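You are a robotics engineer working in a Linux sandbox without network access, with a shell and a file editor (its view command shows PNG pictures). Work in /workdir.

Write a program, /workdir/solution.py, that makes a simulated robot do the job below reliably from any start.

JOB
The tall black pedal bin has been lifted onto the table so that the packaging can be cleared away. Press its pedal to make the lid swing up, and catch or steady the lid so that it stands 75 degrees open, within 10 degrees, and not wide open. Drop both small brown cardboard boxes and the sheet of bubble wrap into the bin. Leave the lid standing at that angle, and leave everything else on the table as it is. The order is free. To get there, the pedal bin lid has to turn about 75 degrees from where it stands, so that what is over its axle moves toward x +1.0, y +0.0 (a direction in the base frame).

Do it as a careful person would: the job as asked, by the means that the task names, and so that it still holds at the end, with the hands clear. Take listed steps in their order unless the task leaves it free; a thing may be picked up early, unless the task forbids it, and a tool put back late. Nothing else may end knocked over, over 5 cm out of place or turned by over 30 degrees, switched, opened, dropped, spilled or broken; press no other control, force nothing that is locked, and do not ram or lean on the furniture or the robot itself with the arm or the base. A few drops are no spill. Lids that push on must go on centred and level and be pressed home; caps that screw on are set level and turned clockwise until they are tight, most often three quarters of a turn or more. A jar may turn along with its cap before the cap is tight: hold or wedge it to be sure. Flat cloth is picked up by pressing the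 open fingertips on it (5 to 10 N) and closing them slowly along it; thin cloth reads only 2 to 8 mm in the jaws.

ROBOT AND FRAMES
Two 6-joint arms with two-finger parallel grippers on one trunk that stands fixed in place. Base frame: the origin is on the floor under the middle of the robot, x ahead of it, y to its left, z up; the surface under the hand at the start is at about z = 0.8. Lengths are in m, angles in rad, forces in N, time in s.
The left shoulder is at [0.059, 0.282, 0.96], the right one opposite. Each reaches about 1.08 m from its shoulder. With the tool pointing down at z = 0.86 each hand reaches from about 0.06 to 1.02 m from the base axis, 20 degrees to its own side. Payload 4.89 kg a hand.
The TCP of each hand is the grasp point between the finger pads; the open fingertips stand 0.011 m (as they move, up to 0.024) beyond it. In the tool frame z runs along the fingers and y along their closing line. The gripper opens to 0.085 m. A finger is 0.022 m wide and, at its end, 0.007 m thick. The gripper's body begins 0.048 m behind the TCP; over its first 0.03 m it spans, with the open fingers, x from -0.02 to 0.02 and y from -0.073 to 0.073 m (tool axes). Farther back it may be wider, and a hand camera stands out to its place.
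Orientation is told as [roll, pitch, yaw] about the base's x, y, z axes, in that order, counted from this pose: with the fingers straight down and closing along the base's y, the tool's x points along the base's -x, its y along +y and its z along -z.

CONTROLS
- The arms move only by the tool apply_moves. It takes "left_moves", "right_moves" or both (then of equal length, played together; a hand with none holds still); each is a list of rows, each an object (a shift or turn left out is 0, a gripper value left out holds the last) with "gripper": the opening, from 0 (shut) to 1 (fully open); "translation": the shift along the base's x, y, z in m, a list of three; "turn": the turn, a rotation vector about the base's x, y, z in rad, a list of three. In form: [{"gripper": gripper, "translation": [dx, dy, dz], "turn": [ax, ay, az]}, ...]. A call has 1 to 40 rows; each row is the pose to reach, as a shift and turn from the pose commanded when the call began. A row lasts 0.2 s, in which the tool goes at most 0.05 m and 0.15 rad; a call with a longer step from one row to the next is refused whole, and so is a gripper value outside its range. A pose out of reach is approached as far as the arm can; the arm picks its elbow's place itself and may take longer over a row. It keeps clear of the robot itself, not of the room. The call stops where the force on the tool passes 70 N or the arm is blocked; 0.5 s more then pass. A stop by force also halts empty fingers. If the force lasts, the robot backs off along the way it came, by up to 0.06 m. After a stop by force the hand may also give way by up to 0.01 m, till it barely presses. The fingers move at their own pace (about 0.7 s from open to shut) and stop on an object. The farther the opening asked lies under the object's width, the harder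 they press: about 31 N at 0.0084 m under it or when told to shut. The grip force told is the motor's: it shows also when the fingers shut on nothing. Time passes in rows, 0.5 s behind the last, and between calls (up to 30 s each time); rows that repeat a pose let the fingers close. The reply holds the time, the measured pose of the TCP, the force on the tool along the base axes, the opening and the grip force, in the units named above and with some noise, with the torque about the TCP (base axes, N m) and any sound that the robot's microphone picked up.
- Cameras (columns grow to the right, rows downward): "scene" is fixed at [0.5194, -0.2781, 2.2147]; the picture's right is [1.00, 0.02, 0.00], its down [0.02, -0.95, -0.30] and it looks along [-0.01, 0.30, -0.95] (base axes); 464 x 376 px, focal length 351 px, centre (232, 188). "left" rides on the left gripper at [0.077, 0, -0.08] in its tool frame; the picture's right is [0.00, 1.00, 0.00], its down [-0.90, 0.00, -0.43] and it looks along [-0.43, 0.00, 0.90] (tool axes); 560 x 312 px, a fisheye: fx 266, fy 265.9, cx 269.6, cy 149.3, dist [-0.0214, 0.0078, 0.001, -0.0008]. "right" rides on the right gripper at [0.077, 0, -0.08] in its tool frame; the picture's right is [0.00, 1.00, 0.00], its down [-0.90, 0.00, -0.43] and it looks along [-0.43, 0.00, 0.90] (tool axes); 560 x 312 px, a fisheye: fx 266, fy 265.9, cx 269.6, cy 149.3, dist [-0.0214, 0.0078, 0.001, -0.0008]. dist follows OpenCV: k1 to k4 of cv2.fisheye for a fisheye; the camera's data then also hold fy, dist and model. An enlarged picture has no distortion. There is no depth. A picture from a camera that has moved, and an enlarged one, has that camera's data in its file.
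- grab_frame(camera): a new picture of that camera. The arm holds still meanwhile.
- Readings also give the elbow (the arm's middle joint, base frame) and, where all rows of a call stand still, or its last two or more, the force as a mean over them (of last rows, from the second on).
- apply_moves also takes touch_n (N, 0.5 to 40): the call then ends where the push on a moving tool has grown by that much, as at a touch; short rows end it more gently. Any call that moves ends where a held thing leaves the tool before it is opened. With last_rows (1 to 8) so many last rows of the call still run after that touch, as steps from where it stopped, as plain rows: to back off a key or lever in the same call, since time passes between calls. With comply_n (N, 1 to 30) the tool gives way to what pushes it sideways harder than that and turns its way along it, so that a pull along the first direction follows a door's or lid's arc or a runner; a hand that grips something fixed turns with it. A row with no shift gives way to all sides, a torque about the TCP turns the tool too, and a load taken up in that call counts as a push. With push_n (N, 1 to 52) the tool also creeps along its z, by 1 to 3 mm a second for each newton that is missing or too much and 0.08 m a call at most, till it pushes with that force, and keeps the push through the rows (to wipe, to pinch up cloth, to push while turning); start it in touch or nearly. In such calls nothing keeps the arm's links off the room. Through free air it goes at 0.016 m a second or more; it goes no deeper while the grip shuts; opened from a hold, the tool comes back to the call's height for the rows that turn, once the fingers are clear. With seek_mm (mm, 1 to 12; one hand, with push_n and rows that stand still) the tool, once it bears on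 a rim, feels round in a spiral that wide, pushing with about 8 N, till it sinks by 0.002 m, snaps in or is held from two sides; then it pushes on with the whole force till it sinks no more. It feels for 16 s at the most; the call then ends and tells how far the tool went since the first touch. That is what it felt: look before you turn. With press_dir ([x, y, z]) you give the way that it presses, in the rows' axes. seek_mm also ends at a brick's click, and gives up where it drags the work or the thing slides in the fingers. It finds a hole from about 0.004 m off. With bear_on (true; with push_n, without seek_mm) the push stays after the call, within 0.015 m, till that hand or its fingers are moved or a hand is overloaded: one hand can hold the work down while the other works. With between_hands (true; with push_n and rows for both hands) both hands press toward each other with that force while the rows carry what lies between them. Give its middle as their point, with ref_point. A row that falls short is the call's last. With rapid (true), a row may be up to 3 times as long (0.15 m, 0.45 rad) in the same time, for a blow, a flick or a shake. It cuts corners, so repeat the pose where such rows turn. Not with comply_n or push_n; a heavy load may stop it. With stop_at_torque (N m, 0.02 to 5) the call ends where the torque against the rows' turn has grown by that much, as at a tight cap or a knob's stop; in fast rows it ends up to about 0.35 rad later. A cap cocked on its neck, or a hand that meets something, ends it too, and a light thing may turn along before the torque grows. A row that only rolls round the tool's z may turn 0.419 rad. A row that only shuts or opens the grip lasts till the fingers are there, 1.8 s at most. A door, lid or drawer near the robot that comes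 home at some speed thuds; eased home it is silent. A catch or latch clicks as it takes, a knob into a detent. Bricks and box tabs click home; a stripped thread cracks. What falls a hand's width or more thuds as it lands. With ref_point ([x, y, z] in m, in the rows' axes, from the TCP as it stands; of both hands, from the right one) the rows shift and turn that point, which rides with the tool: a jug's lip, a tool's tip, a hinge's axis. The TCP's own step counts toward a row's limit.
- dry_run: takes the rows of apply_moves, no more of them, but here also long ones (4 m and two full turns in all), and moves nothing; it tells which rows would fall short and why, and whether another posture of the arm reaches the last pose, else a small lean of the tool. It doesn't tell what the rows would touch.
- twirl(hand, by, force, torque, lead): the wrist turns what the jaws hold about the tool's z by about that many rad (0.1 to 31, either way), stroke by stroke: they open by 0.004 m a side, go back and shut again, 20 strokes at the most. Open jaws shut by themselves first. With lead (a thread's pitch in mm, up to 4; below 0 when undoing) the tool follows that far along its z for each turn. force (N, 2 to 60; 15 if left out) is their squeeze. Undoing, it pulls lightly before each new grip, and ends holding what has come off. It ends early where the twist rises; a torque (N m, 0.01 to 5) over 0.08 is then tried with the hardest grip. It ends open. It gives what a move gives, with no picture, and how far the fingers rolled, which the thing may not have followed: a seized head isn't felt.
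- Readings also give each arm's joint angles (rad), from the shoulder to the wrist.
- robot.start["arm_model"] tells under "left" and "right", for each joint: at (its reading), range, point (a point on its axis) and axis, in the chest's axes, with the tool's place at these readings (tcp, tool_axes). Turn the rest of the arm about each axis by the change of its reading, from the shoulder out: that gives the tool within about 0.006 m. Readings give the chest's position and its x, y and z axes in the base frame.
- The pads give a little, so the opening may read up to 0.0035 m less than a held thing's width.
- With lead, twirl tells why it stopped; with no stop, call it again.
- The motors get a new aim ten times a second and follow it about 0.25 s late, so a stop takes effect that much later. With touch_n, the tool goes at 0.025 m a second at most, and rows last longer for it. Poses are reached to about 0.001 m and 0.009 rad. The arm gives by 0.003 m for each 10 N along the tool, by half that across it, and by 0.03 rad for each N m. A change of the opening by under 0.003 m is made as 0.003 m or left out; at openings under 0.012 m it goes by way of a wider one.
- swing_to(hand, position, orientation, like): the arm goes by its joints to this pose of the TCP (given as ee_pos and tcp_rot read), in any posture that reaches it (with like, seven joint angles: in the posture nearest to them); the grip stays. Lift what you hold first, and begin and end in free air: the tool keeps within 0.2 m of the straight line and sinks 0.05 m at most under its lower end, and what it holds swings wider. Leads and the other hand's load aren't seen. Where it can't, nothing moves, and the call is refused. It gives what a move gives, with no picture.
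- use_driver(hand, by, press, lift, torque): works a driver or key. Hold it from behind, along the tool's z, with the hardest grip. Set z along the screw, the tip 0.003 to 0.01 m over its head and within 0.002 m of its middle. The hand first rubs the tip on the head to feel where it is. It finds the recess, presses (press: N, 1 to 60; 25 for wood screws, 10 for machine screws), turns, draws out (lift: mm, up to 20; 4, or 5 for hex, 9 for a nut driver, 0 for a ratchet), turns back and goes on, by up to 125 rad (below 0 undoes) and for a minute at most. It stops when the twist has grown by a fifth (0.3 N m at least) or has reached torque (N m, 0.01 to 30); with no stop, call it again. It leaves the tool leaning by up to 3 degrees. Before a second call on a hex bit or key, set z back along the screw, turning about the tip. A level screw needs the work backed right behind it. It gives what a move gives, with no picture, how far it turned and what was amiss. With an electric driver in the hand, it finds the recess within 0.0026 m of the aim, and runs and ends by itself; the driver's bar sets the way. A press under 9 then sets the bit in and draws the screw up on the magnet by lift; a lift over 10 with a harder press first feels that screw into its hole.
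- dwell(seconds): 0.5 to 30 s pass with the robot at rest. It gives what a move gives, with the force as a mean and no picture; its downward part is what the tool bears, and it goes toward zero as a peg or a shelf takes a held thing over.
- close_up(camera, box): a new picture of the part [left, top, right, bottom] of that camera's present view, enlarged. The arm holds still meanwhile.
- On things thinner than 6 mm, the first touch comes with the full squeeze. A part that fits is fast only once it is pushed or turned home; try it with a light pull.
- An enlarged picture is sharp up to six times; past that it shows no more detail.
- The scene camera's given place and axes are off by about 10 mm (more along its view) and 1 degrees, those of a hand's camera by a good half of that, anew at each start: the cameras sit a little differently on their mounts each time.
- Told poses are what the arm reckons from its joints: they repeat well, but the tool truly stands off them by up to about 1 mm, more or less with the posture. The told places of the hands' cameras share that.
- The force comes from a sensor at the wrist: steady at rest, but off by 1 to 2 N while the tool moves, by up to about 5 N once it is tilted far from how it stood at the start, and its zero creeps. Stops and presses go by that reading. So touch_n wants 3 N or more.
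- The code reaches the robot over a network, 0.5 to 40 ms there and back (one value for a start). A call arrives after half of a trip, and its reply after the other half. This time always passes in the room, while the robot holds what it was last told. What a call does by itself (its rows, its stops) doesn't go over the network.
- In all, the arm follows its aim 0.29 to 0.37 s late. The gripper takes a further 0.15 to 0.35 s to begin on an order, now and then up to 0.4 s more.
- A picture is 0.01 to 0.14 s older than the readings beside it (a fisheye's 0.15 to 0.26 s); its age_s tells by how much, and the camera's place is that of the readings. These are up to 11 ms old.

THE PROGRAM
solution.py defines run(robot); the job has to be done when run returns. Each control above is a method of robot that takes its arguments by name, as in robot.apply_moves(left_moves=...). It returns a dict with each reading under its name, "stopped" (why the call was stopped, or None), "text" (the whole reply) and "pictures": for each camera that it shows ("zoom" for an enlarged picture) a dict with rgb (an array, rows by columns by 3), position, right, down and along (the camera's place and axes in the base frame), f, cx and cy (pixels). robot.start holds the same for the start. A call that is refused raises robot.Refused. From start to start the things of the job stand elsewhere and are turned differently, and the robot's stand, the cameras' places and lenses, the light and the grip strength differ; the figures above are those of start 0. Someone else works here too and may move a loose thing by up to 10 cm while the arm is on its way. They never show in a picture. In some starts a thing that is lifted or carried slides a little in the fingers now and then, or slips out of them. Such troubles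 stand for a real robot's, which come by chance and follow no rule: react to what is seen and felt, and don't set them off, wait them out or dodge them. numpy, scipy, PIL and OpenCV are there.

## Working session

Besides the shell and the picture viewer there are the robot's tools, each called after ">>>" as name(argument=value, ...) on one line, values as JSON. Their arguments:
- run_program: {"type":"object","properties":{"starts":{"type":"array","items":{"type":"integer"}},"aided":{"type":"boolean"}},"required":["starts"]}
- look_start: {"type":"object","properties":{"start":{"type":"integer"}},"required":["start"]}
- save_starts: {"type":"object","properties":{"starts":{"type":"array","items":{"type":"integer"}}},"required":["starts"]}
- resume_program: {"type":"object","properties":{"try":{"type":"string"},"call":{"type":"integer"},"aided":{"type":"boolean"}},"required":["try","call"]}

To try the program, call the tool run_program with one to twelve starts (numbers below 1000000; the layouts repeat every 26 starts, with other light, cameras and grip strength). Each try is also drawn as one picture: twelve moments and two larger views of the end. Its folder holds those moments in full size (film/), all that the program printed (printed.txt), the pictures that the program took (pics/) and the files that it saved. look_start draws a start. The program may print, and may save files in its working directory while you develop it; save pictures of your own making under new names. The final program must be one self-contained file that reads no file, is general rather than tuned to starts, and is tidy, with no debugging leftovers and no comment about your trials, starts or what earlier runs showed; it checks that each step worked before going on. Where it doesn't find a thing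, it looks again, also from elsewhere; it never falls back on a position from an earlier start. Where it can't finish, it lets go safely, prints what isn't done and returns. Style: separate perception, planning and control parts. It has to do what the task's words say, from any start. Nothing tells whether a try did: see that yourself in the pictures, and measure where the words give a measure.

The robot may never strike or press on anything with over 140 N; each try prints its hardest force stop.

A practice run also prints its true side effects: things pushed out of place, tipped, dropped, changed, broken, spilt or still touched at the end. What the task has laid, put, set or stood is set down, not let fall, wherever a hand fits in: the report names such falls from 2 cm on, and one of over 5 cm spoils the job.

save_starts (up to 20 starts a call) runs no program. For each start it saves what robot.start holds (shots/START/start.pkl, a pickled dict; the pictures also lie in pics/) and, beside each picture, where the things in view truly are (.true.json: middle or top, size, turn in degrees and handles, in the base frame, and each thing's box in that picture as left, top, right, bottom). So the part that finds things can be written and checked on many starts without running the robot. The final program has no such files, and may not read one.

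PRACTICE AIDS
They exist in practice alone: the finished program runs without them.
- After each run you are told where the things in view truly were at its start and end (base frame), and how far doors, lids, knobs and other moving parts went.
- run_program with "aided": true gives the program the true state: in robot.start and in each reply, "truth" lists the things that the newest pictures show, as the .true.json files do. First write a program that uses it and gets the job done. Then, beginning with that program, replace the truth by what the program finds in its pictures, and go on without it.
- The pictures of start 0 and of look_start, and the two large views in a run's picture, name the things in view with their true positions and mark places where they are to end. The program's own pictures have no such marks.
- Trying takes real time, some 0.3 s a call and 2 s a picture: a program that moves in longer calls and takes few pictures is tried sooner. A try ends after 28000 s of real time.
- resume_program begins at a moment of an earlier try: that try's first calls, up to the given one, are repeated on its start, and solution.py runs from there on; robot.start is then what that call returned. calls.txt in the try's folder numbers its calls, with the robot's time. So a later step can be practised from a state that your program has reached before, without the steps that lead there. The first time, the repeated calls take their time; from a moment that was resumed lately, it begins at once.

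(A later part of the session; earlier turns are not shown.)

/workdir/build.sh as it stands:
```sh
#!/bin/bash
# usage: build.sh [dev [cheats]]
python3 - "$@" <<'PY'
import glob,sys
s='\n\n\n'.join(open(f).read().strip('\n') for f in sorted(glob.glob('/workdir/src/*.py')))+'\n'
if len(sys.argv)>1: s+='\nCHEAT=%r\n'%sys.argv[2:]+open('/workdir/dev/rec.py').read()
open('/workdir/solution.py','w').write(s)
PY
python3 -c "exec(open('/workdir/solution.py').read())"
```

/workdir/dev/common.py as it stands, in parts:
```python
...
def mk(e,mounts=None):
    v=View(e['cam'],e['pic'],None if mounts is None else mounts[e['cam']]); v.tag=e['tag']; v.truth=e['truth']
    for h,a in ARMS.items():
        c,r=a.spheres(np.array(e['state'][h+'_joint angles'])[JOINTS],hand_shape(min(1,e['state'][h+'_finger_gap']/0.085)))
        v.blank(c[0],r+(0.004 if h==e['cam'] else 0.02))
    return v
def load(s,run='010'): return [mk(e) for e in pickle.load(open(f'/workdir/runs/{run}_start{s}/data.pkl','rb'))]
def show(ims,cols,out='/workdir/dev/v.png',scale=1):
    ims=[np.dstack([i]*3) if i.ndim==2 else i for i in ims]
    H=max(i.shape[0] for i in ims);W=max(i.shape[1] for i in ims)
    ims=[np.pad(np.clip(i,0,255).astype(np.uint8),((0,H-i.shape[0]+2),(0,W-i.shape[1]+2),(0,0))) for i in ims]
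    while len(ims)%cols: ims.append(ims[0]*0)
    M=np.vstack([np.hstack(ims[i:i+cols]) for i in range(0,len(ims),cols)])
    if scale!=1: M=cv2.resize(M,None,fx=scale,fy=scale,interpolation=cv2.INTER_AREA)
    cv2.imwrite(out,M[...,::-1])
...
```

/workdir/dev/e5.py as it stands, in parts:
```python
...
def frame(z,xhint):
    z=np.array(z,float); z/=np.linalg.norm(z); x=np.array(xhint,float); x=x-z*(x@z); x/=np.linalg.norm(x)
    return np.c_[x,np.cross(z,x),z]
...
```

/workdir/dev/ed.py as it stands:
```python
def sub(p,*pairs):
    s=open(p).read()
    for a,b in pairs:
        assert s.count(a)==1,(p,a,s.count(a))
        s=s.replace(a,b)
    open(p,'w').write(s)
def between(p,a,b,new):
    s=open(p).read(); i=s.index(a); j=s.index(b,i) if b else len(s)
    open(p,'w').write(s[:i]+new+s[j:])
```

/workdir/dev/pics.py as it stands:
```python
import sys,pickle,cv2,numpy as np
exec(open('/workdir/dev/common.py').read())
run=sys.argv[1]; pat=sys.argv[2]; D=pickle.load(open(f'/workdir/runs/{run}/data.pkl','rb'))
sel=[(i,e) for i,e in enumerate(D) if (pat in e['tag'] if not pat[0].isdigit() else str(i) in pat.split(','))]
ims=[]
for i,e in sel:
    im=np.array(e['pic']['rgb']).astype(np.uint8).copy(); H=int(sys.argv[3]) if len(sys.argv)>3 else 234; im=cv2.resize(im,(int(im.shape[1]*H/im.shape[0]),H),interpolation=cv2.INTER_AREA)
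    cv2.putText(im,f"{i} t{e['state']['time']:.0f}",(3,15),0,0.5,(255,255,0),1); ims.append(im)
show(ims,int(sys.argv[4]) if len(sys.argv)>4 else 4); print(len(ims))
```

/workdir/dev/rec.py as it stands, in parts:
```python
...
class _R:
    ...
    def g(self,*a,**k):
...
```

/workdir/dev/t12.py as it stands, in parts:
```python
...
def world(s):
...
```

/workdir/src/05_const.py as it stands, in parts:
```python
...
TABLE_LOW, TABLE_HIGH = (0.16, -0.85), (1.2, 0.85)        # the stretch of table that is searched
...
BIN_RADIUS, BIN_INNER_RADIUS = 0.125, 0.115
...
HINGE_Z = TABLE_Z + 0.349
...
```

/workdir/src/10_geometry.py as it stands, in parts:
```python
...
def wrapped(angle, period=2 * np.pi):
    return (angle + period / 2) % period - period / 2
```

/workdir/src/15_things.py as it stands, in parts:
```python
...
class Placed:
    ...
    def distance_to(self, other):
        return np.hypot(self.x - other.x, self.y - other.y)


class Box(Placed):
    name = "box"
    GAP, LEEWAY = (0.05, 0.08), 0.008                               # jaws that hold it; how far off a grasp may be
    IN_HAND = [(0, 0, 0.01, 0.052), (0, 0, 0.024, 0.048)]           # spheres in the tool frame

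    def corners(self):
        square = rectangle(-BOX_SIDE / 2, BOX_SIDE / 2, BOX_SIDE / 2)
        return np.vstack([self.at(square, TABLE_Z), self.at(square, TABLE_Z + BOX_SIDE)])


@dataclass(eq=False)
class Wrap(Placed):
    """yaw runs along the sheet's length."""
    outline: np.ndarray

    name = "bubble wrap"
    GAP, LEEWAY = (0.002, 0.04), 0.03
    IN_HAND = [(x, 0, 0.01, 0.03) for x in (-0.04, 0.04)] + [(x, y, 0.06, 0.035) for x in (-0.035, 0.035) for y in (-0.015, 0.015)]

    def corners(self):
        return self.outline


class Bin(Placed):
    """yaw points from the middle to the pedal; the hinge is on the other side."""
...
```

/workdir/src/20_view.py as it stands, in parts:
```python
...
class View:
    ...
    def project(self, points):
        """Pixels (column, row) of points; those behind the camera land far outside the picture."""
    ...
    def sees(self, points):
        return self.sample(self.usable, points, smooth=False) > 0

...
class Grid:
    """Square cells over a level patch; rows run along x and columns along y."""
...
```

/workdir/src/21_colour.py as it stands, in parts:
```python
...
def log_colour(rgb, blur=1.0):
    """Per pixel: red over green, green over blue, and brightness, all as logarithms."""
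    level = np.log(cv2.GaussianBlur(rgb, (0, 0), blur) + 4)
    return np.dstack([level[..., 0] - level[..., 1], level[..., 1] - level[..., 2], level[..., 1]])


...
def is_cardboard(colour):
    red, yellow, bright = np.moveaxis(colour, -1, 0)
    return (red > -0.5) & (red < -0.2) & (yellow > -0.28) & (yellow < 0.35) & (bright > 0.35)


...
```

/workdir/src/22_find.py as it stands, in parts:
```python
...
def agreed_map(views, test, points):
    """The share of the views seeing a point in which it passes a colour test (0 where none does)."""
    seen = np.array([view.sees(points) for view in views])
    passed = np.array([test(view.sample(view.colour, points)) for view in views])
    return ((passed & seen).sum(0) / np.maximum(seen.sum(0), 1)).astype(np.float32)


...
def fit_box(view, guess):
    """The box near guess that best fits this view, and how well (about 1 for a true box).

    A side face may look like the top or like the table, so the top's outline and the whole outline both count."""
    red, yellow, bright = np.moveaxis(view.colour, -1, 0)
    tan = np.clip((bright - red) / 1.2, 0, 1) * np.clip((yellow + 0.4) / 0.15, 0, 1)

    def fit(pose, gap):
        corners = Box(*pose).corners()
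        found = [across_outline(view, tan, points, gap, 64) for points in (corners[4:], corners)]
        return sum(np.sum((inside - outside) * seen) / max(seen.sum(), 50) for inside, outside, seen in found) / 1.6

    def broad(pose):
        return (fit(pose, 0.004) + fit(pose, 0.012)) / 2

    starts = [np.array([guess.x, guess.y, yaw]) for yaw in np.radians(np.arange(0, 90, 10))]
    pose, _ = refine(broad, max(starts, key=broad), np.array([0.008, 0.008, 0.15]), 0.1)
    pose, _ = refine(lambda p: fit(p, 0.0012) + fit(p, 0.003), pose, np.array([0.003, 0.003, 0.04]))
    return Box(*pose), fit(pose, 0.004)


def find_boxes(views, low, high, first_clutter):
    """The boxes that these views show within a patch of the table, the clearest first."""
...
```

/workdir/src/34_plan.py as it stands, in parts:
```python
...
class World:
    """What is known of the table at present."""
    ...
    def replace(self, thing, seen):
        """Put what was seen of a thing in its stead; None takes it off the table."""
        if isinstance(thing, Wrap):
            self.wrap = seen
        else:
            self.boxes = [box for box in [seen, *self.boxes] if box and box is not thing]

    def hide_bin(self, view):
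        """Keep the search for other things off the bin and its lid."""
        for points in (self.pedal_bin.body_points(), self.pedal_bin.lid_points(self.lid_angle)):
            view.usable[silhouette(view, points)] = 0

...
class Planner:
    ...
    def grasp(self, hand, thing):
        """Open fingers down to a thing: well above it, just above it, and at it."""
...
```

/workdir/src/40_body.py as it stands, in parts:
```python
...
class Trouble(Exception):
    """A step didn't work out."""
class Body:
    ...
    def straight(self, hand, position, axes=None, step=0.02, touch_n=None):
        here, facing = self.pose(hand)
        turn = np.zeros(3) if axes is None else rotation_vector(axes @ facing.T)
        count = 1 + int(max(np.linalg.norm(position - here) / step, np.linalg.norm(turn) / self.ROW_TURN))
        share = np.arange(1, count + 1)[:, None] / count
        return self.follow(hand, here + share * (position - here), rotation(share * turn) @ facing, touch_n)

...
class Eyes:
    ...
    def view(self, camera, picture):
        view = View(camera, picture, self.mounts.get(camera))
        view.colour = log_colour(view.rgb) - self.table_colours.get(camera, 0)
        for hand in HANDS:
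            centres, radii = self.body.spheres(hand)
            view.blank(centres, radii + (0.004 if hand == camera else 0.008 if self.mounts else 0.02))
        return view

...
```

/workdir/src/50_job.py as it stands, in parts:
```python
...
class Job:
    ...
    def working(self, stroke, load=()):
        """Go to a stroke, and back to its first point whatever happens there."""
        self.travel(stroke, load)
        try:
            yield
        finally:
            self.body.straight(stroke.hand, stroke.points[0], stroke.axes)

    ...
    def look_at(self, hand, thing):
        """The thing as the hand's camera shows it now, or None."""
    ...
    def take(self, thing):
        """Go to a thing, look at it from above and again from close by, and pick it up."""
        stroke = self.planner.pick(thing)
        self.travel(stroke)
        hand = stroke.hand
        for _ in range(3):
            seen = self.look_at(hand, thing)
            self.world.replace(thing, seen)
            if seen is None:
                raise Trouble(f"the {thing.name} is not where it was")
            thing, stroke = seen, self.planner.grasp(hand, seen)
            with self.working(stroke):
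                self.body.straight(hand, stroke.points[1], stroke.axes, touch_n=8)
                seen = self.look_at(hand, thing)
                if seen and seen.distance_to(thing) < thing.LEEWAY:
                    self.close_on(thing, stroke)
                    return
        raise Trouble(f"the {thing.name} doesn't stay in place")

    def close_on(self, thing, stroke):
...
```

```bash
cd /workdir && cat > dev/t24.py <<'E'
exec(open('/workdir/dev/common.py').read())
RUNS=[os.path.basename(r) for p in sys.argv[1:] for r in sorted(glob.glob('/workdir/runs/'+p))]
_fb=fit_box; C=[]
def fit_box(v,g):
    r=_fb(v,g); C.append(r); return r
T={};F=[];miss=[]
for r in RUNS:
    D=pickle.load(open(f'/workdir/runs/{r}/data.pkl','rb'))[:62]; St=pickle.load(open(f'/workdir/runs/{r}/state.pkl','rb'))
    b=Bin(*D[-1]['bin'])
    for i,e in enumerate(D):
        if '_lid' in e['tag'] or '_bin' in e['tag'] or i<3: continue
        v=mk(e,St['mounts']); v.colour=log_colour(v.rgb)-St['colours'][e['cam']].astype(np.float32)
        World(b,np.radians(e['truth'].get('pedal bin lid',{}).get('now',0))).hide_bin(v)
        C.clear(); find_boxes([v],*St['table'],None)
        tr=[e['truth'][n] for n in('tamper box','basket box') if n in e['truth']]
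        kind='scene' if e['cam']=='scene' else 'far' if 'take' not in e['tag'] else 'near'
        for t in tr:
            if kind=='near' and np.linalg.norm(v.position-t['centre'])<0.33 and t['centre'][2]<0.84 and v.sees(Box(*t['centre'][:2],0).corners()).all() and not any(np.hypot(bx.x-t['centre'][0],bx.y-t['centre'][1])<0.008 and q>0.45 for bx,q in C): miss.append((r,i))
        for bx,q in C:
            d,k=min((np.hypot(bx.x-t['centre'][0],bx.y-t['centre'][1]),k) for k,t in enumerate(tr))
            if d<0.02: T.setdefault(kind,[]).append((q,d*1000,abs(wrapped(np.degrees(bx.yaw)-tr[k]['yaw'],90))))
            else: F.append('%.2f %s %d %s(%.2f %.2f) d%.2f'%(q,r,i,kind,bx.x,bx.y,d))
for k,t in T.items():
    t=np.array(t); g=t[t[:,0]>0.45]; print(k,len(t),'q',np.percentile(t[:,0],[0,5,25,50]).round(2),'mm',np.percentile(g[:,1],[50,95,100]).round(1),'deg',np.percentile(g[:,2],[50,95,100]).round(1))
print(len(F),*sorted(F)[::-1][:8],sep='\n'); print('near misses',miss)
E
python3 dev/t24.py '01[349]_*'; python3 - <<'E'
exec(open('/workdir/dev/ed.py').read())
sub('src/21_colour.py',('(yellow < 0.35) & (bright > 0.35)','(yellow < 0.35) & (bright > -0.15)'))
sub('src/22_find.py',('''    tan = np.clip((bright - red) / 1.2, 0, 1) * np.clip((yellow + 0.4) / 0.15, 0, 1)
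''','''    lit, shaded = np.clip((bright - red) / 1.2, 0, 1), np.clip(-red / 0.25, 0, 1) * np.clip(1 + bright / 0.5, 0, 1)
    tan = np.maximum(lit, 0.65 * shaded) * np.clip((yellow + 0.4) / 0.15, 0, 1)
'''))
E
python3 dev/t24.py '01[349]_*'
```

```text
far 107 q [0.39 0.53 0.64 0.71] mm [2.3 6.8 8.1] deg [0.5 2.2 3.8]
scene 110 q [0.61 0.67 0.83 0.94] mm [1.7 2.9 3.1] deg [0.3 0.9 1.3]
near 81 q [0.57 0.68 0.84 0.95] mm [1.9 2.9 4.8] deg [0.3 0.6 1.2]
183
0.50 014_start9 8 far(0.78 0.08) d0.21
0.50 014_start23 8 far(0.78 0.08) d0.26
0.49 019_start11 3 far(0.83 -0.05) d0.18
0.49 014_start3 3 far(0.77 0.01) d0.20
0.47 019_start13 8 far(0.78 0.02) d0.17
0.46 019_start7 3 far(0.78 0.00) d0.26
0.46 019_start11 13 scene(0.81 -0.09) d0.17
0.46 014_start4 8 far(0.78 0.08) d0.11
near misses [('019_start12', 35), ('019_start12', 37), ('019_start12', 39), ('019_start12', 46), ('019_start12', 48), ('019_start12', 50), ('019_start12', 57), ('019_start17', 36), ('019_start17', 38), ('019_start17', 40), ('019_start17', 47), ('019_start17', 49), ('019_start17', 51), ('019_start17', 58), ('019_start17', 60)]
far 109 q [0.39 0.53 0.65 0.71] mm [2.5 6.7 7.9] deg [0.6 2.4 3.9]
scene 101 q [0.61 0.68 0.85 0.91] mm [1.9 2.9 3.3] deg [0.3 1.2 1.6]
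near 94 q [0.71 0.75 0.83 0.91] mm [2.1 2.9 4.9] deg [0.3 0.7 0.8]
276
0.51 014_start9 8 far(0.78 0.07) d0.21
0.50 014_start23 8 far(0.78 0.08) d0.26
0.49 019_start11 3 far(0.83 -0.05) d0.18
0.47 019_start13 8 far(0.78 0.02) d0.17
0.46 019_start7 3 far(0.78 0.00) d0.26
0.46 019_start11 24 scene(0.81 -0.09) d0.17
0.45 019_start7 4 far(0.79 -0.01) d0.26
0.45 019_start11 40 scene(0.81 -0.09) d0.21
near misses []
```

```bash
cd /workdir && sed -i "s/if kind=='near' and np.linalg.norm(v.position-t\['centre'\])<0.33 and/if (kind=='scene' or kind=='near' and np.linalg.norm(v.position-t['centre'])<0.33) and/" dev/t24.py && python3 dev/t24.py '01[349]_*' | tail -1
```

```text
near misses [('014_start21', 12), ('014_start21', 12), ('014_start21', 23), ('014_start21', 23), ('014_start21', 31)]
```

```bash
cd /workdir && cat > dev/t29.py <<'E'
exec(open('/workdir/dev/common.py').read())
ims=[]
_fb=fit_box; C=[]
def fit_box(v,g):
    r=_fb(v,g); C.append(r); return r
for r,n in [a.split(':') for a in sys.argv[1:]]:
    D=pickle.load(open(f'/workdir/runs/{r}/data.pkl','rb')); St=pickle.load(open(f'/workdir/runs/{r}/state.pkl','rb'))
    for k in map(int,n.split(',')):
        e=D[k]
        v=mk(e,St['mounts']); v.colour=log_colour(v.rgb)-St['colours'][e['cam']].astype(np.float32)
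        C.clear(); find_boxes([v],*St['table'],None); print(r,k,[(round(float(b.x),3),round(float(b.y),3),round(float(q),2)) for b,q in C])
        im=v.rgb.copy(); im[v.usable==0]=im[v.usable==0]*0.7+[40,0,0]; im=im.astype(np.uint8)
        cb=is_cardboard(v.colour); im[cb&(np.indices(cb.shape).sum(0)%4==0)]=(0,0,255)
        for b,q in C: cv2.polylines(im,[np.rint(v.project(b.corners()[4:])).astype(np.int32)],True,(0,255,0),1)
        ims.append(im)
show(ims,3)
E
python3 dev/t29.py 014_start21:12,14
```

```text
014_start21 12 [(0.241, -0.728, 0.07), (0.241, -0.729, 0.07), (0.249, -0.715, 0.12), (0.246, -0.718, 0.07), (0.246, -0.718, 0.07), (0.254, -0.703, 0.07), (0.246, -0.699, 0.06), (0.249, -0.705, 0.06), (0.255, -0.703, 0.07), (0.255, -0.703, 0.07), (0.25, -0.696, 0.12), (0.25, -0.7, 0.12)]
014_start21 14 [(0.749, -0.444, 1.07), (0.749, -0.444, 1.07), (0.81, -0.247, 0.26)]
```

View /workdir/dev/v.png

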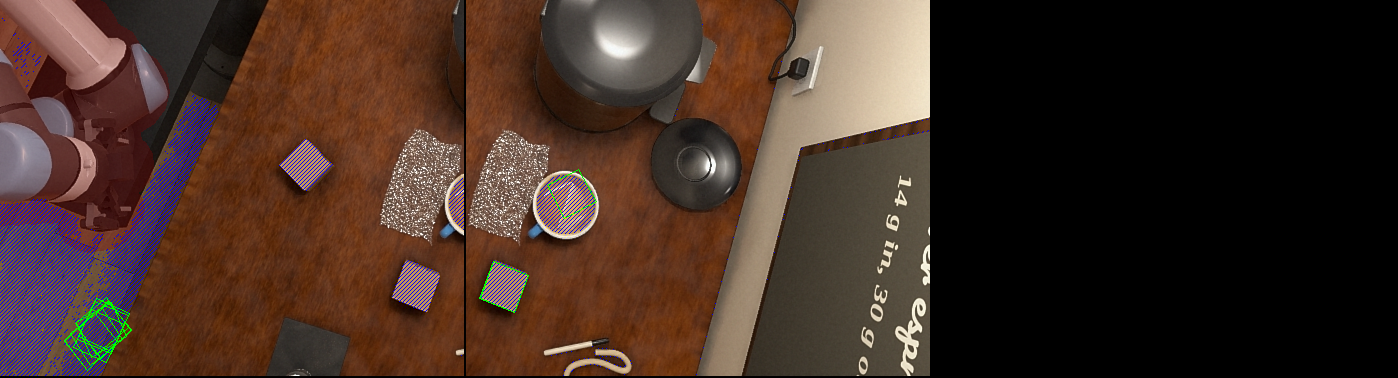

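```bash
cd /workdir && python3 - <<'E'
exec(open('/workdir/dev/ed.py').read())
p='src/22_find.py'
between(p,'def locate_lid(','    best = np.unravel','''def spot_score(share, cell, radius, ring):
    """Per cell of a map: its mean within a radius, less its mean in a ring further out."""
    half = int(ring[1] / cell) + 1
    distance = np.linalg.norm(np.indices((2 * half + 1,) * 2) - half, axis=0) * cell
    inner, outer = distance < radius, (distance > ring[0]) & (distance < ring[1])
    return cv2.filter2D(share, -1, (inner / inner.sum() - outer / outer.sum()).astype(np.float32))


def locate_lid(views):
    """Roughly where the shut lid is: a grey disc at the rim's height in all views. None if there is none."""
    grid = Grid(TABLE_LOW, TABLE_HIGH, 0.005)
    points = grid.points(HINGE_Z)
    grey = agreed_map([view for view in views if view.position[2] > HINGE_Z + 0.1], is_grey, points) ** 2
    score = spot_score(grey, grid.cell, BIN_RADIUS - 0.01, (BIN_RADIUS + 0.005, BIN_RADIUS + 0.035))
''')
between(p,'        cardboard = (is_cardboard','            if view.position[2] - middle[2]','''        score = spot_score(agreed_map([view], is_cardboard, points), grid.cell, 0.033, (0.04, 0.06))
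        peaks = (score == ndimage.maximum_filter(score, 15)) & (score > 0.35)
        for middle in points[peaks][np.argsort(-score[peaks])[:8]]:
''')
E
python3 dev/t24.py '01[349]_*'
```

```text
far 149 q [0.38 0.56 0.66 0.7 ] mm [2.6 6.9 7.8] deg [0.6 2.4 3.9]
scene 144 q [0.51 0.62 0.84 0.91] mm [1.9 3.  3.6] deg [0.3 1.5 1.6]
near 117 q [0.28 0.74 0.82 0.89] mm [2.1 3.5 5.6] deg [0.3 0.7 1.2]
824
0.54 019_start12 3 far(0.83 -0.05) d0.18
0.51 014_start9 8 far(0.78 0.08) d0.21
0.50 014_start23 8 far(0.78 0.08) d0.26
0.50 014_start23 8 far(0.78 0.08) d0.26
0.48 019_start17 3 far(0.83 -0.05) d0.32
0.47 019_start13 8 far(0.78 0.02) d0.17
0.47 019_start11 13 scene(0.81 -0.09) d0.17
0.46 019_start11 48 scene(0.81 -0.09) d0.21
near misses []
```

```bash
cd /workdir && python3 - <<'E'
exec(open('/workdir/dev/ed.py').read())
sub('src/22_find.py',('''        score = spot_score(agreed_map([view], is_cardboard, points), grid.cell, 0.033, (0.04, 0.06))
''','''        cardboard = cv2.GaussianBlur(agreed_map([view], is_cardboard, points), (0, 0), 2)
        score = spot_score(cardboard, grid.cell, 0.033, (0.04, 0.06))
'''),('(score > 0.35)\n        for','(score > 0.33)\n        for'))
between('src/50_job.py','        for _ in range(3):\n            seen = self.look_at','        raise Trouble(f"the {thing.name} doesn','''        for attempt in range(3):
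            seen = self.look_at(hand, thing)
            self.world.replace(thing, seen)
            if seen is None:
                raise Trouble(f"the {thing.name} is not where it was")
            confirmed = attempt > 0 and thing.lies_at(seen)
            thing, stroke = seen, self.planner.grasp(hand, seen)
            with self.working(stroke):
                self.body.straight(hand, stroke.points[1], stroke.axes, touch_n=8)
                if confirmed or thing.lies_at(self.look_at(hand, thing)):
                    self.close_on(thing, stroke)
                    return
''')
sub('src/15_things.py',('''class Box(Placed):
    name = "box"
    GAP, LEEWAY = (0.05, 0.08), 0.008                               # jaws that hold it; how far off a grasp may be
    IN_HAND = [(0, 0, 0.01, 0.052), (0, 0, 0.024, 0.048)]           # spheres in the tool frame
''','''class Packaging(Placed):
    """GAP: the range of the jaws that hold it. LEEWAY: how far off a grasp may be. IN_HAND: spheres in the tool frame."""

    def lies_at(self, seen):
        return seen is not None and self.distance_to(seen) < self.LEEWAY


class Box(Packaging):
    name = "box"
    GAP, LEEWAY = (0.05, 0.08), 0.007
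    IN_HAND = [(0, 0, 0.01, 0.052), (0, 0, 0.024, 0.048)]
'''),('class Wrap(Placed):','class Wrap(Packaging):'))
E
python3 dev/t24.py '01[349]_*' | grep -v '^0\.'; ./build.sh dev
```

```text
far 122 q [0.39 0.54 0.64 0.7 ] mm [2.5 6.7 7.6] deg [0.6 2.5 3.9]
scene 110 q [0.18 0.62 0.83 0.91] mm [1.9 2.8 3.6] deg [0.3 1.3 1.6]
near 99 q [0.28 0.74 0.83 0.9 ] mm [2.1 3.  5.5] deg [0.3 0.7 1.1]
717
near misses []
```

>>> run_program(starts=[17,12,25,8,101,106])

```text
start 17: the program ran to its end; ended at 322 s after 129 calls; force stops 0; side effects: none; picture: runs/020_start17/film.png
truly, at the start (base frame, m): pedal middle [0.798, 0.036, 0.839], turned to -0.0 degrees (shut 0.0, open 6.0); pedal bin lid middle [0.773, 0.183, 1.163], turned to -0.0 degrees (shut 0.0, open 94.0); tamper box middle [0.632, -0.307, 0.834], turned 52.0 degrees; pedal bin middle [0.773, 0.184, 0.972], turned 10.0 degrees; bubble wrap middle [0.694, -0.069, 0.803], its own corners [[0.645, 0.028, 0.809], [0.647, -0.167, 0.809], [0.753, -0.17, 0.803], [0.745, 0.029, 0.803]], 100% lying open; basket box middle [0.37, -0.146, 0.832], turned 81.0 degrees; brew lever middle [0.647, 0.57, 1.048], turned to -0.0 degrees (shut 0.0, open 62.0); tamper box lid middle [0.629, -0.304, 0.868], turned to -0.0 degrees (shut 0.0, open 150.0); espresso cup middle [0.575, 0.36, 0.828], turned 180.0 degrees; basket box lid middle [0.366, -0.145, 0.864], turned to -0.0 degrees (shut 0.0, open 150.0); tamper cap middle [0.61, -0.48, 0.858], turned -90.0 degrees; espresso cup middle [0.59, 0.45, 0.828], turned 110.0 degrees
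truly, at the end (base frame, m): pedal middle [0.798, 0.036, 0.839], turned to -0.0 degrees (shut 0.0, open 6.0); pedal bin lid middle [0.753, 0.3, 1.276], turned to 80.4 degrees (shut 0.0, open 94.0); tamper box middle [0.738, 0.119, 0.859], turned -114.0 degrees; pedal bin middle [0.773, 0.184, 0.972], turned 10.0 degrees; bubble wrap middle [0.784, 0.202, 0.877], its own corners [[0.696, 0.222, 0.832], [0.8, 0.11, 0.919], [0.887, 0.17, 0.908], [0.766, 0.292, 0.826]], 87% lying open; basket box middle [0.803, 0.182, 0.856], turned 31.0 degrees; milk pitcher middle [0.43, 0.568, 0.847], turned -90.0 degrees; brew lever middle [0.647, 0.57, 1.048], turned to -0.0 degrees (shut 0.0, open 62.0)
truly, parts that move: pedal turns from 0 (shut) to 6 (open) degrees: -0 at the start, -0 to 6.5 on the way, -0 at the end; pedal bin lid turns from 0 (shut) to 94 (open) degrees: -0 at the start, -0 to 80.5 on the way, 80.4 at the end; brew lever turns from 0 (shut) to 62 (open) degrees: -0 at the start, -0 to -0 on the way, -0 at the end; tamper box lid turns from 0 (shut) to 150 (open) degrees: -0 at the start, -0 to 0.3 on the way, -0 at the end; basket box lid turns from 0 (shut) to 150 (open) degrees: -0 at the start, -0 to 5.1 on the way, -0 at the end; steam knob turns from 0 (shut) to 120 (open) degrees: 0 at the start, 0 to 0 on the way, 0 at the end; steam wand turns from 0 (shut) to 55 (open) degrees: -0 at the start, -0 to -0 on the way, -0 at the end
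Looking again, as stopped in row 7 (right hand): the held thing left the tool; the commanded pose is now the measured one.
Looking again, as the box slipped out of the fingers.
The lid stands at 80.7 degrees.

start 12: the program ran to its end; ended at 295 s after 111 calls; force stops 0; side effects: none; picture: runs/020_start12/film.png
truly, at the start (base frame, m): pedal middle [0.58, 0.17, 0.839], turned to -0.0 degrees (shut 0.0, open 6.0); pedal bin lid middle [0.729, 0.17, 1.163], turned to -0.0 degrees (shut 0.0, open 94.0); tamper box middle [0.934, -0.207, 0.834], turned 155.0 degrees; pedal bin middle [0.73, 0.17, 0.972], turned -90.0 degrees; bubble wrap middle [0.694, -0.069, 0.803], its own corners [[0.645, 0.028, 0.809], [0.647, -0.167, 0.809], [0.753, -0.17, 0.803], [0.745, 0.029, 0.803]], 100% lying open; basket box middle [0.471, -0.146, 0.832], turned -176.0 degrees; brew lever middle [0.647, 0.57, 1.048], turned to -0.0 degrees (shut 0.0, open 62.0); basket box lid middle [0.471, -0.15, 0.864], turned to -0.0 degrees (shut 0.0, open 150.0); espresso cup middle [0.575, 0.36, 0.828], turned 180.0 degrees; tamper cap middle [0.61, -0.48, 0.858], turned -90.0 degrees; espresso cup middle [0.59, 0.45, 0.828], turned 110.0 degrees
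truly, at the end (base frame, m): pedal middle [0.58, 0.17, 0.839], turned to -0.0 degrees (shut 0.0, open 6.0); pedal bin lid middle [0.847, 0.17, 1.276], turned to 80.1 degrees (shut 0.0, open 94.0); tamper box middle [0.774, 0.219, 0.858], turned -129.0 degrees; pedal bin middle [0.73, 0.17, 0.972], turned -90.0 degrees; bubble wrap middle [0.743, 0.183, 0.891], its own corners [[0.643, 0.2, 0.896], [0.777, 0.092, 0.862], [0.842, 0.158, 0.892], [0.704, 0.28, 0.89]], 96% lying open; basket box middle [0.719, 0.174, 0.856], turned -142.0 degrees; milk pitcher middle [0.43, 0.568, 0.847], turned -90.0 degrees; brew lever middle [0.647, 0.57, 1.048], turned to -0.0 degrees (shut 0.0, open 62.0)
truly, parts that move: pedal turns from 0 (shut) to 6 (open) degrees: -0 at the start, -0 to 6.5 on the way, -0 at the end; pedal bin lid turns from 0 (shut) to 94 (open) degrees: -0 at the start, -0 to 80.2 on the way, 80.1 at the end; brew lever turns from 0 (shut) to 62 (open) degrees: -0 at the start, -0 to -0 on the way, -0 at the end; basket box lid turns from 0 (shut) to 150 (open) degrees: -0 at the start, -0 to -0 on the way, -0 at the end; steam wand turns from 0 (shut) to 55 (open) degrees: -0 at the start, -0 to -0 on the way, -0 at the end; steam knob turns from 0 (shut) to 120 (open) degrees: 0 at the start, 0 to 0 on the way, 0 at the end; piston rod slides from 0 (shut) to 36 (open) mm: -0 at the start, -0 to -0 on the way, -0 at the end; tamper box lid turns from 0 (shut) to 150 (open) degrees: -0 at the start, -0 to 1.9 on the way, 1.9 at the end
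The lid stands at 80.9 degrees.

start 25: the program ran to its end; ended at 406 s after 162 calls; force stops 0; side effects: none; picture: runs/020_start25/film.png
truly, at the start (base frame, m): pedal middle [0.53, 0.27, 0.839], turned to -0.0 degrees (shut 0.0, open 6.0); pedal bin lid middle [0.679, 0.27, 1.163], turned to -0.0 degrees (shut 0.0, open 94.0); tamper box middle [0.559, -0.177, 0.834], turned 177.0 degrees; pedal bin middle [0.68, 0.27, 0.972], turned -90.0 degrees; bubble wrap middle [0.644, 0.031, 0.803], its own corners [[0.595, 0.128, 0.809], [0.597, -0.067, 0.809], [0.703, -0.07, 0.803], [0.695, 0.129, 0.803]], 100% lying open; basket box middle [0.265, -0.219, 0.832], turned -61.0 degrees; tamper box lid middle [0.559, -0.181, 0.868], turned to -0.0 degrees (shut 0.0, open 150.0); tamper cap middle [0.56, -0.38, 0.858], turned -90.0 degrees; coffee tamper middle [0.56, -0.38, 0.831], turned -90.0 degrees; tamping mat middle [0.56, -0.38, 0.803], turned -86.0 degrees; basket box lid middle [0.269, -0.217, 0.864], turned to -0.0 degrees (shut 0.0, open 150.0)
truly, at the end (base frame, m): pedal middle [0.53, 0.27, 0.839], turned to -0.0 degrees (shut 0.0, open 6.0); pedal bin lid middle [0.801, 0.27, 1.276], turned to 81.8 degrees (shut 0.0, open 94.0); pedal bin middle [0.68, 0.27, 0.972], turned -90.0 degrees; bubble wrap middle [0.639, 0.303, 0.88], its own corners [[0.583, 0.243, 0.939], [0.716, 0.356, 0.919], [0.699, 0.376, 0.826], [0.578, 0.227, 0.84]], 16% lying open; basket box middle [0.671, 0.28, 0.927], turned 38.0 degrees; brew lever middle [0.597, 0.67, 1.048], turned to -0.0 degrees (shut 0.0, open 62.0); tamper cap middle [0.56, -0.38, 0.858], turned -90.0 degrees; milk pitcher middle [0.38, 0.668, 0.847], turned -90.0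 degrees; espresso cup middle [0.525, 0.46, 0.828], turned 180.0 degrees
truly, parts that move: pedal turns from 0 (shut) to 6 (open) degrees: -0 at the start, -0 to 6.5 on the way, -0 at the end; pedal bin lid turns from 0 (shut) to 94 (open) degrees: -0 at the start, -0 to 81.8 on the way, 81.8 at the end; tamper box lid turns from 0 (shut) to 150 (open) degrees: -0 at the start, -0 to -0 on the way, -0 at the end; basket box lid turns from 0 (shut) to 150 (open) degrees: -0 at the start, -0 to 6.7 on the way, 6.7 at the end; brew lever turns from 0 (shut) to 62 (open) degrees: -0 at the start, -0 to -0 on the way, -0 at the end; steam wand turns from 0 (shut) to 55 (open) degrees: -0 at the start, -0 to -0 on the way, -0 at the end; steam knob turns from 0 (shut) to 120 (open) degrees: 0 at the start, 0 to 0 on the way, 0 at the end
Looking again, as the bin has been moved.
Looking again, as the bin has been moved.
Looking again, as the bin has been moved.
Looking again, as the bin has been moved.
Looking again, as stopped in row 16 (right hand): the held thing left the tool; the commanded pose is now the measured one.
Looking again, as the box slipped out of the fingers.
The lid stands at 81.0 degrees.

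start 8: the program ran to its end; ended at 287 s after 110 calls; force stops 0; side effects: none; picture: runs/020_start8/film.png
truly, at the start (base frame, m): pedal middle [0.63, 0.22, 0.839], turned to -0.0 degrees (shut 0.0, open 6.0); pedal bin lid middle [0.779, 0.22, 1.163], turned to -0.0 degrees (shut 0.0, open 94.0); tamper box middle [0.696, -0.242, 0.834], turned 145.0 degrees; pedal bin middle [0.78, 0.22, 0.972], turned -90.0 degrees; bubble wrap middle [0.744, -0.019, 0.803], its own corners [[0.695, 0.078, 0.809], [0.697, -0.117, 0.809], [0.803, -0.12, 0.803], [0.795, 0.079, 0.803]], 100% lying open; basket box middle [0.519, -0.055, 0.832], turned 83.0 degrees; tamper box lid middle [0.694, -0.246, 0.868], turned to -0.0 degrees (shut 0.0, open 150.0); tamper cap middle [0.66, -0.43, 0.858], turned -90.0 degrees; brew lever middle [0.697, 0.62, 1.048], turned to -0.0 degrees (shut 0.0, open 62.0); basket box lid middle [0.515, -0.054, 0.864], turned to -0.0 degrees (shut 0.0, open 150.0); espresso cup middle [0.625, 0.41, 0.828], turned 180.0 degrees
truly, at the end (base frame, m): pedal middle [0.63, 0.22, 0.839], turned to -0.0 degrees (shut 0.0, open 6.0); pedal bin lid middle [0.898, 0.22, 1.276], turned to 80.5 degrees (shut 0.0, open 94.0); tamper box middle [0.705, 0.223, 0.858], turned 39.0 degrees; pedal bin middle [0.78, 0.22, 0.972], turned -90.0 degrees; bubble wrap middle [0.792, 0.251, 0.878], its own corners [[0.702, 0.296, 0.853], [0.796, 0.155, 0.905], [0.892, 0.199, 0.892], [0.783, 0.336, 0.827]], 82% lying open; basket box middle [0.819, 0.202, 0.856], turned 86.0 degrees; milk pitcher middle [0.48, 0.618, 0.847], turned -90.0 degrees
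truly, parts that move: pedal turns from 0 (shut) to 6 (open) degrees: -0 at the start, -0 to 6.5 on the way, -0 at the end; pedal bin lid turns from 0 (shut) to 94 (open) degrees: -0 at the start, -0 to 80.5 on the way, 80.5 at the end; tamper box lid turns from 0 (shut) to 150 (open) degrees: -0 at the start, -0 to -0 on the way, -0 at the end; brew lever turns from 0 (shut) to 62 (open) degrees: -0 at the start, -0 to -0 on the way, -0 at the end; basket box lid turns from 0 (shut) to 150 (open) degrees: -0 at the start, -0 to -0 on the way, -0 at the end; steam wand turns from 0 (shut) to 55 (open) degrees: -0 at the start, -0 to -0 on the way, -0 at the end; steam knob turns from 0 (shut) to 120 (open) degrees: 0 at the start, 0 to 0 on the way, 0 at the end
The lid stands at 81.1 degrees.

start 101: the program ran to its end; ended at 294 s after 110 calls; force stops 0; side effects: none; picture: runs/020_start101/film.png
truly, at the start (base frame, m): pedal middle [0.642, 0.176, 0.839], turned to -0.0 degrees (shut 0.0, open 6.0); pedal bin lid middle [0.634, 0.325, 1.163], turned to -0.0 degrees (shut 0.0, open 94.0); tamper box middle [0.734, -0.181, 0.834], turned -78.0 degrees; pedal bin middle [0.634, 0.326, 0.972], turned 3.0 degrees; bubble wrap middle [0.644, 0.081, 0.803], its own corners [[0.595, 0.178, 0.809], [0.597, -0.017, 0.809], [0.703, -0.02, 0.803], [0.695, 0.179, 0.803]], 100% lying open; basket box middle [0.508, 0.067, 0.832], turned 14.0 degrees; tamper cap middle [0.56, -0.33, 0.858], turned -90.0 degrees; coffee tamper middle [0.56, -0.33, 0.831], turned -90.0 degrees; tamping mat middle [0.56, -0.33, 0.803], turned -86.0 degrees; tamper box lid middle [0.738, -0.18, 0.868], turned to -0.0 degrees (shut 0.0, open 150.0)
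truly, at the end (base frame, m): pedal middle [0.642, 0.176, 0.839], turned to -0.0 degrees (shut 0.0, open 6.0); pedal bin lid middle [0.628, 0.446, 1.276], turned to 81.4 degrees (shut 0.0, open 94.0); tamper box middle [0.646, 0.345, 0.858], turned -28.0 degrees; pedal bin middle [0.634, 0.326, 0.972], turned 3.0 degrees; bubble wrap middle [0.619, 0.358, 0.876], its own corners [[0.547, 0.306, 0.835], [0.686, 0.304, 0.917], [0.716, 0.403, 0.895], [0.548, 0.404, 0.827]], 77% lying open; basket box middle [0.615, 0.258, 0.856], turned -27.0 degrees; tamper cap middle [0.56, -0.33, 0.858], turned -90.0 degrees; espresso cup middle [0.525, 0.51, 0.828], turned 180.0 degrees; brew lever middle [0.597, 0.72, 1.048], turned to -0.0 degrees (shut 0.0, open 62.0)
truly, parts that move: pedal turns from 0 (shut) to 6 (open) degrees: -0 at the start, -0 to 6.3 on the way, -0 at the end; pedal bin lid turns from 0 (shut) to 94 (open) degrees: -0 at the start, -0 to 81.5 on the way, 81.4 at the end; tamper box lid turns from 0 (shut) to 150 (open) degrees: -0 at the start, -0 to -0 on the way, -0 at the end; basket box lid turns from 0 (shut) to 150 (open) degrees: -0 at the start, -0 to 2.2 on the way, -0 at the end; brew lever turns from 0 (shut) to 62 (open) degrees: -0 at the start, -0 to -0 on the way, -0 at the end; steam wand turns from 0 (shut) to 55 (open) degrees: -0 at the start, -0 to -0 on the way, -0 at the end; steam knob turns from 0 (shut) to 120 (open) degrees: 0 at the start, 0 to 0 on the way, 0 at the end; piston rod slides from 0 (shut) to 36 (open) mm: -0 at the start, -0 to -0 on the way, -0 at the end
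The lid stands at 81.7 degrees.

start 106: the program ran to its end; ended at 287 s after 111 calls; force stops 0; side effects: none; picture: runs/020_start106/film.png
truly, at the start (base frame, m): pedal middle [0.571, 0.245, 0.839], turned to -0.0 degrees (shut 0.0, open 6.0); pedal bin lid middle [0.719, 0.231, 1.163], turned to -0.0 degrees (shut 0.0, open 94.0); tamper box middle [0.643, -0.263, 0.834], turned 138.0 degrees; pedal bin middle [0.72, 0.231, 0.972], turned -95.0 degrees; bubble wrap middle [0.644, -0.069, 0.803], its own corners [[0.595, 0.028, 0.809], [0.597, -0.167, 0.809], [0.703, -0.17, 0.803], [0.695, 0.029, 0.803]], 100% lying open; basket box middle [0.467, -0.12, 0.832], turned 84.0 degrees; brew lever middle [0.597, 0.57, 1.048], turned to -0.0 degrees (shut 0.0, open 62.0); tamper box lid middle [0.64, -0.266, 0.868], turned to -0.0 degrees (shut 0.0, open 150.0); basket box lid middle [0.463, -0.12, 0.864], turned to -0.0 degrees (shut 0.0, open 150.0); espresso cup middle [0.525, 0.36, 0.828], turned 180.0 degrees; tamper cap middle [0.56, -0.48, 0.858], turned -90.0 degrees; espresso cup middle [0.54, 0.45, 0.828], turned 110.0 degrees; coffee tamper middle [0.56, -0.48, 0.831], turned -90.0 degrees
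truly, at the end (base frame, m): pedal middle [0.571, 0.245, 0.839], turned to -0.0 degrees (shut 0.0, open 6.0); pedal bin lid middle [0.839, 0.22, 1.276], turned to 80.9 degrees (shut 0.0, open 94.0); pedal bin middle [0.72, 0.231, 0.972], turned -95.0 degrees; bubble wrap middle [0.715, 0.255, 0.877], its own corners [[0.625, 0.254, 0.832], [0.764, 0.171, 0.911], [0.821, 0.26, 0.895], [0.679, 0.338, 0.826]], 86% lying open; basket box middle [0.769, 0.277, 0.858], turned -159.0 degrees; brew lever middle [0.597, 0.57, 1.048], turned to -0.0 degrees (shut 0.0, open 62.0); milk pitcher middle [0.38, 0.568, 0.847], turned -90.0 degrees; tamper cap middle [0.56, -0.48, 0.858], turned -90.0 degrees; espresso cup middle [0.525, 0.36, 0.828], turned 180.0 degrees; espresso cup middle [0.54, 0.45, 0.828], turned 110.0 degrees
truly, parts that move: pedal turns from 0 (shut) to 6 (open) degrees: -0 at the start, -0 to 6.5 on the way, -0 at the end; pedal bin lid turns from 0 (shut) to 94 (open) degrees: -0 at the start, -0 to 81 on the way, 80.9 at the end; brew lever turns from 0 (shut) to 62 (open) degrees: -0 at the start, -0 to -0 on the way, -0 at the end; tamper box lid turns from 0 (shut) to 150 (open) degrees: -0 at the start, -0 to 0.4 on the way, 0.4 at the end; basket box lid turns from 0 (shut) to 150 (open) degrees: -0 at the start, -0 to 4 on the way, 0.3 at the end; steam wand turns from 0 (shut) to 55 (open) degrees: -0 at the start, -0 to -0 on the way, -0 at the end; steam knob turns from 0 (shut) to 120 (open) degrees: 0 at the start, 0 to 0 on the way, 0 at the end; piston rod slides from 0 (shut) to 36 (open) mm: -0 at the start, -0 to -0 on the way, -0 at the end
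The lid stands at 80.9 degrees.
```

```bash
cd /workdir && cut -c1-140 runs/020_start25/log.txt | sed 's/ true.*//' ; python3 dev/pics.py 020_start25 look_at_bin 250 6
```

```text
    0 survey
   33 find_bin Bin(0.684 0.273 181)
   33 find_things Box(0.265 -0.218 29) Box(0.561 -0.176 -3) Wrap(0.642 0.031 86)
   33 open_lid
   55 working left tilt31 az-8 at[0.524, 0.271, 0.842] c2.1
   61 look_at_bin 0.0
   70    !  ['heard: click']
   73    !  ['heard: thud']
   73 TROUBLE the bin has been moved
   83 TROUBLE the bin has been moved
   83 look_at_bin 0.0
   83 find_things Box(0.267 -0.219 29) Box(0.562 -0.177 -3) Wrap(0.640 0.032 84)
   83 open_lid
   96 working left tilt31 az-8 at[0.525, 0.272, 0.842] c2.1
  101 look_at_bin 0.0
  111    !  ['heard: click']
  113    !  ['heard: thud']
  113 TROUBLE the bin has been moved
  124 TROUBLE the bin has been moved
  124 look_at_bin 0.0
  124 find_things Box(0.267 -0.219 29) Box(0.562 -0.177 -3) Wrap(0.640 0.032 84)
  124 open_lid
  136 working left tilt31 az-9 at[0.526, 0.269, 0.842] c2.1
  142 look_at_bin 0.0
  151    !  ['heard: click']
  151 look_at_bin 67.5
  151 working right tilt92 az29 at[0.748, 0.258, 1.362] c0.8
  160 push_lid right tilt92 az29 at[0.748, 0.258, 1.362] c0.8
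  166 look_at_bin 76.1
  168 look_at_bin 80.0
  170 look_at_bin 81.0
  195 look_at_bin 81.0
  195 find_things Box(0.267 -0.220 30) Box(0.562 -0.177 -3) Wrap(0.642 0.031 85)
  195 take Box(0.267 -0.220 30)
  204 look_at Box(0.265 -0.219 29)
  204 working right tilt6 az-151 at[0.263, -0.22, 0.845] c0.1
  212 look_at Box(0.265 -0.219 29)
  212 close_on Box(0.265 -0.219 29) right tilt6 az-151 at[0.263, -0.22, 0.845] c0.1
  219    squeeze 0.0671 11.9
  224 drop
  224 working right tilt40 az50 at[0.67, 0.265, 1.166] c0.7 
  228    ! stopped in row 16 (right hand): the held thing left the tool; the commanded pose is now the measured one ['heard: thud']
  228 TROUBLE stopped in row 16 (right hand): the held thing left the tool; the commanded pose is now the measured one
  228 drop
  228 TROUBLE the box slipped out of the fingers
  234 look_at_bin 81.0
  234 find_things Box(0.562 -0.177 -2) Box(0.390 -0.057 -2) Wrap(0.640 0.032 84)
  234 take Box(0.562 -0.177 -2)
  248 look_at Box(0.560 -0.177 -3)
  248 working left tilt1 az-93 at[0.56, -0.178, 0.844] c0.0
  255 look_at Box(0.560 -0.178 -3)
  255 close_on Box(0.560 -0.177 -3) left tilt1 az-93 at[0.56, -0.178, 0.844] c0.0
  262    ! stopped in row 4 (left hand): the held thing left the tool; the commanded pose is now the measured one []
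  264    squeeze 0.0664 10.8
  268 drop
  268 working left tilt0 az0 at[0.677, 0.274, 1.16] c0.1 
  276 look_at_bin 80.9
  284    !  ['heard: thud']
  290 look_at_bin 81.0
  290 find_things Box(0.390 -0.057 -2) Wrap(0.640 0.032 84)
  290 take Box(0.390 -0.057 -2)
  302 look_at Box(0.390 -0.056 -1)
  302 working left tilt1 az-91 at[0.39, -0.056, 0.844] c0.0
  310 look_at Box(0.389 -0.051 -3)
  310 close_on Box(0.390 -0.056 -1) left tilt1 az-91 at[0.39, -0.056, 0.844] c0.0
  317    squeeze 0.0668 12.5
  321 drop
  321 working left tilt0 az0 at[0.677, 0.274, 1.16] c0.1 
  329 look_at_bin 80.9
  337    !  ['heard: thud']
  343 look_at_bin 81.0
  343 find_things Wrap(0.641 0.031 84)
  343 take Wrap(0.641 0.031 84)
  354 look_at Wrap(0.640 0.032 85)
  354 working right tilt6 az-5 at[0.625, 0.032, 0.828] c0.6
  363 look_at Wrap(0.640 0.032 84)
  363 close_on Wrap(0.640 0.032 85) right tilt6 az-5 at[0.625, 0.032, 0.828] c0.6
  369    ! stopped in row 7 (right hand): the force on the tool changed by as much as was asked; the commanded pose now l []
  375    pinch 0.0088 21.8
  379 drop
  379 working right tilt39 az48 at[0.659, 0.253, 1.133] c1.3 
  386 look_at_bin 81.0
  406 look_at_bin 81.0
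  406 find_things None
  406 end cpu 86 lid nan
21
```

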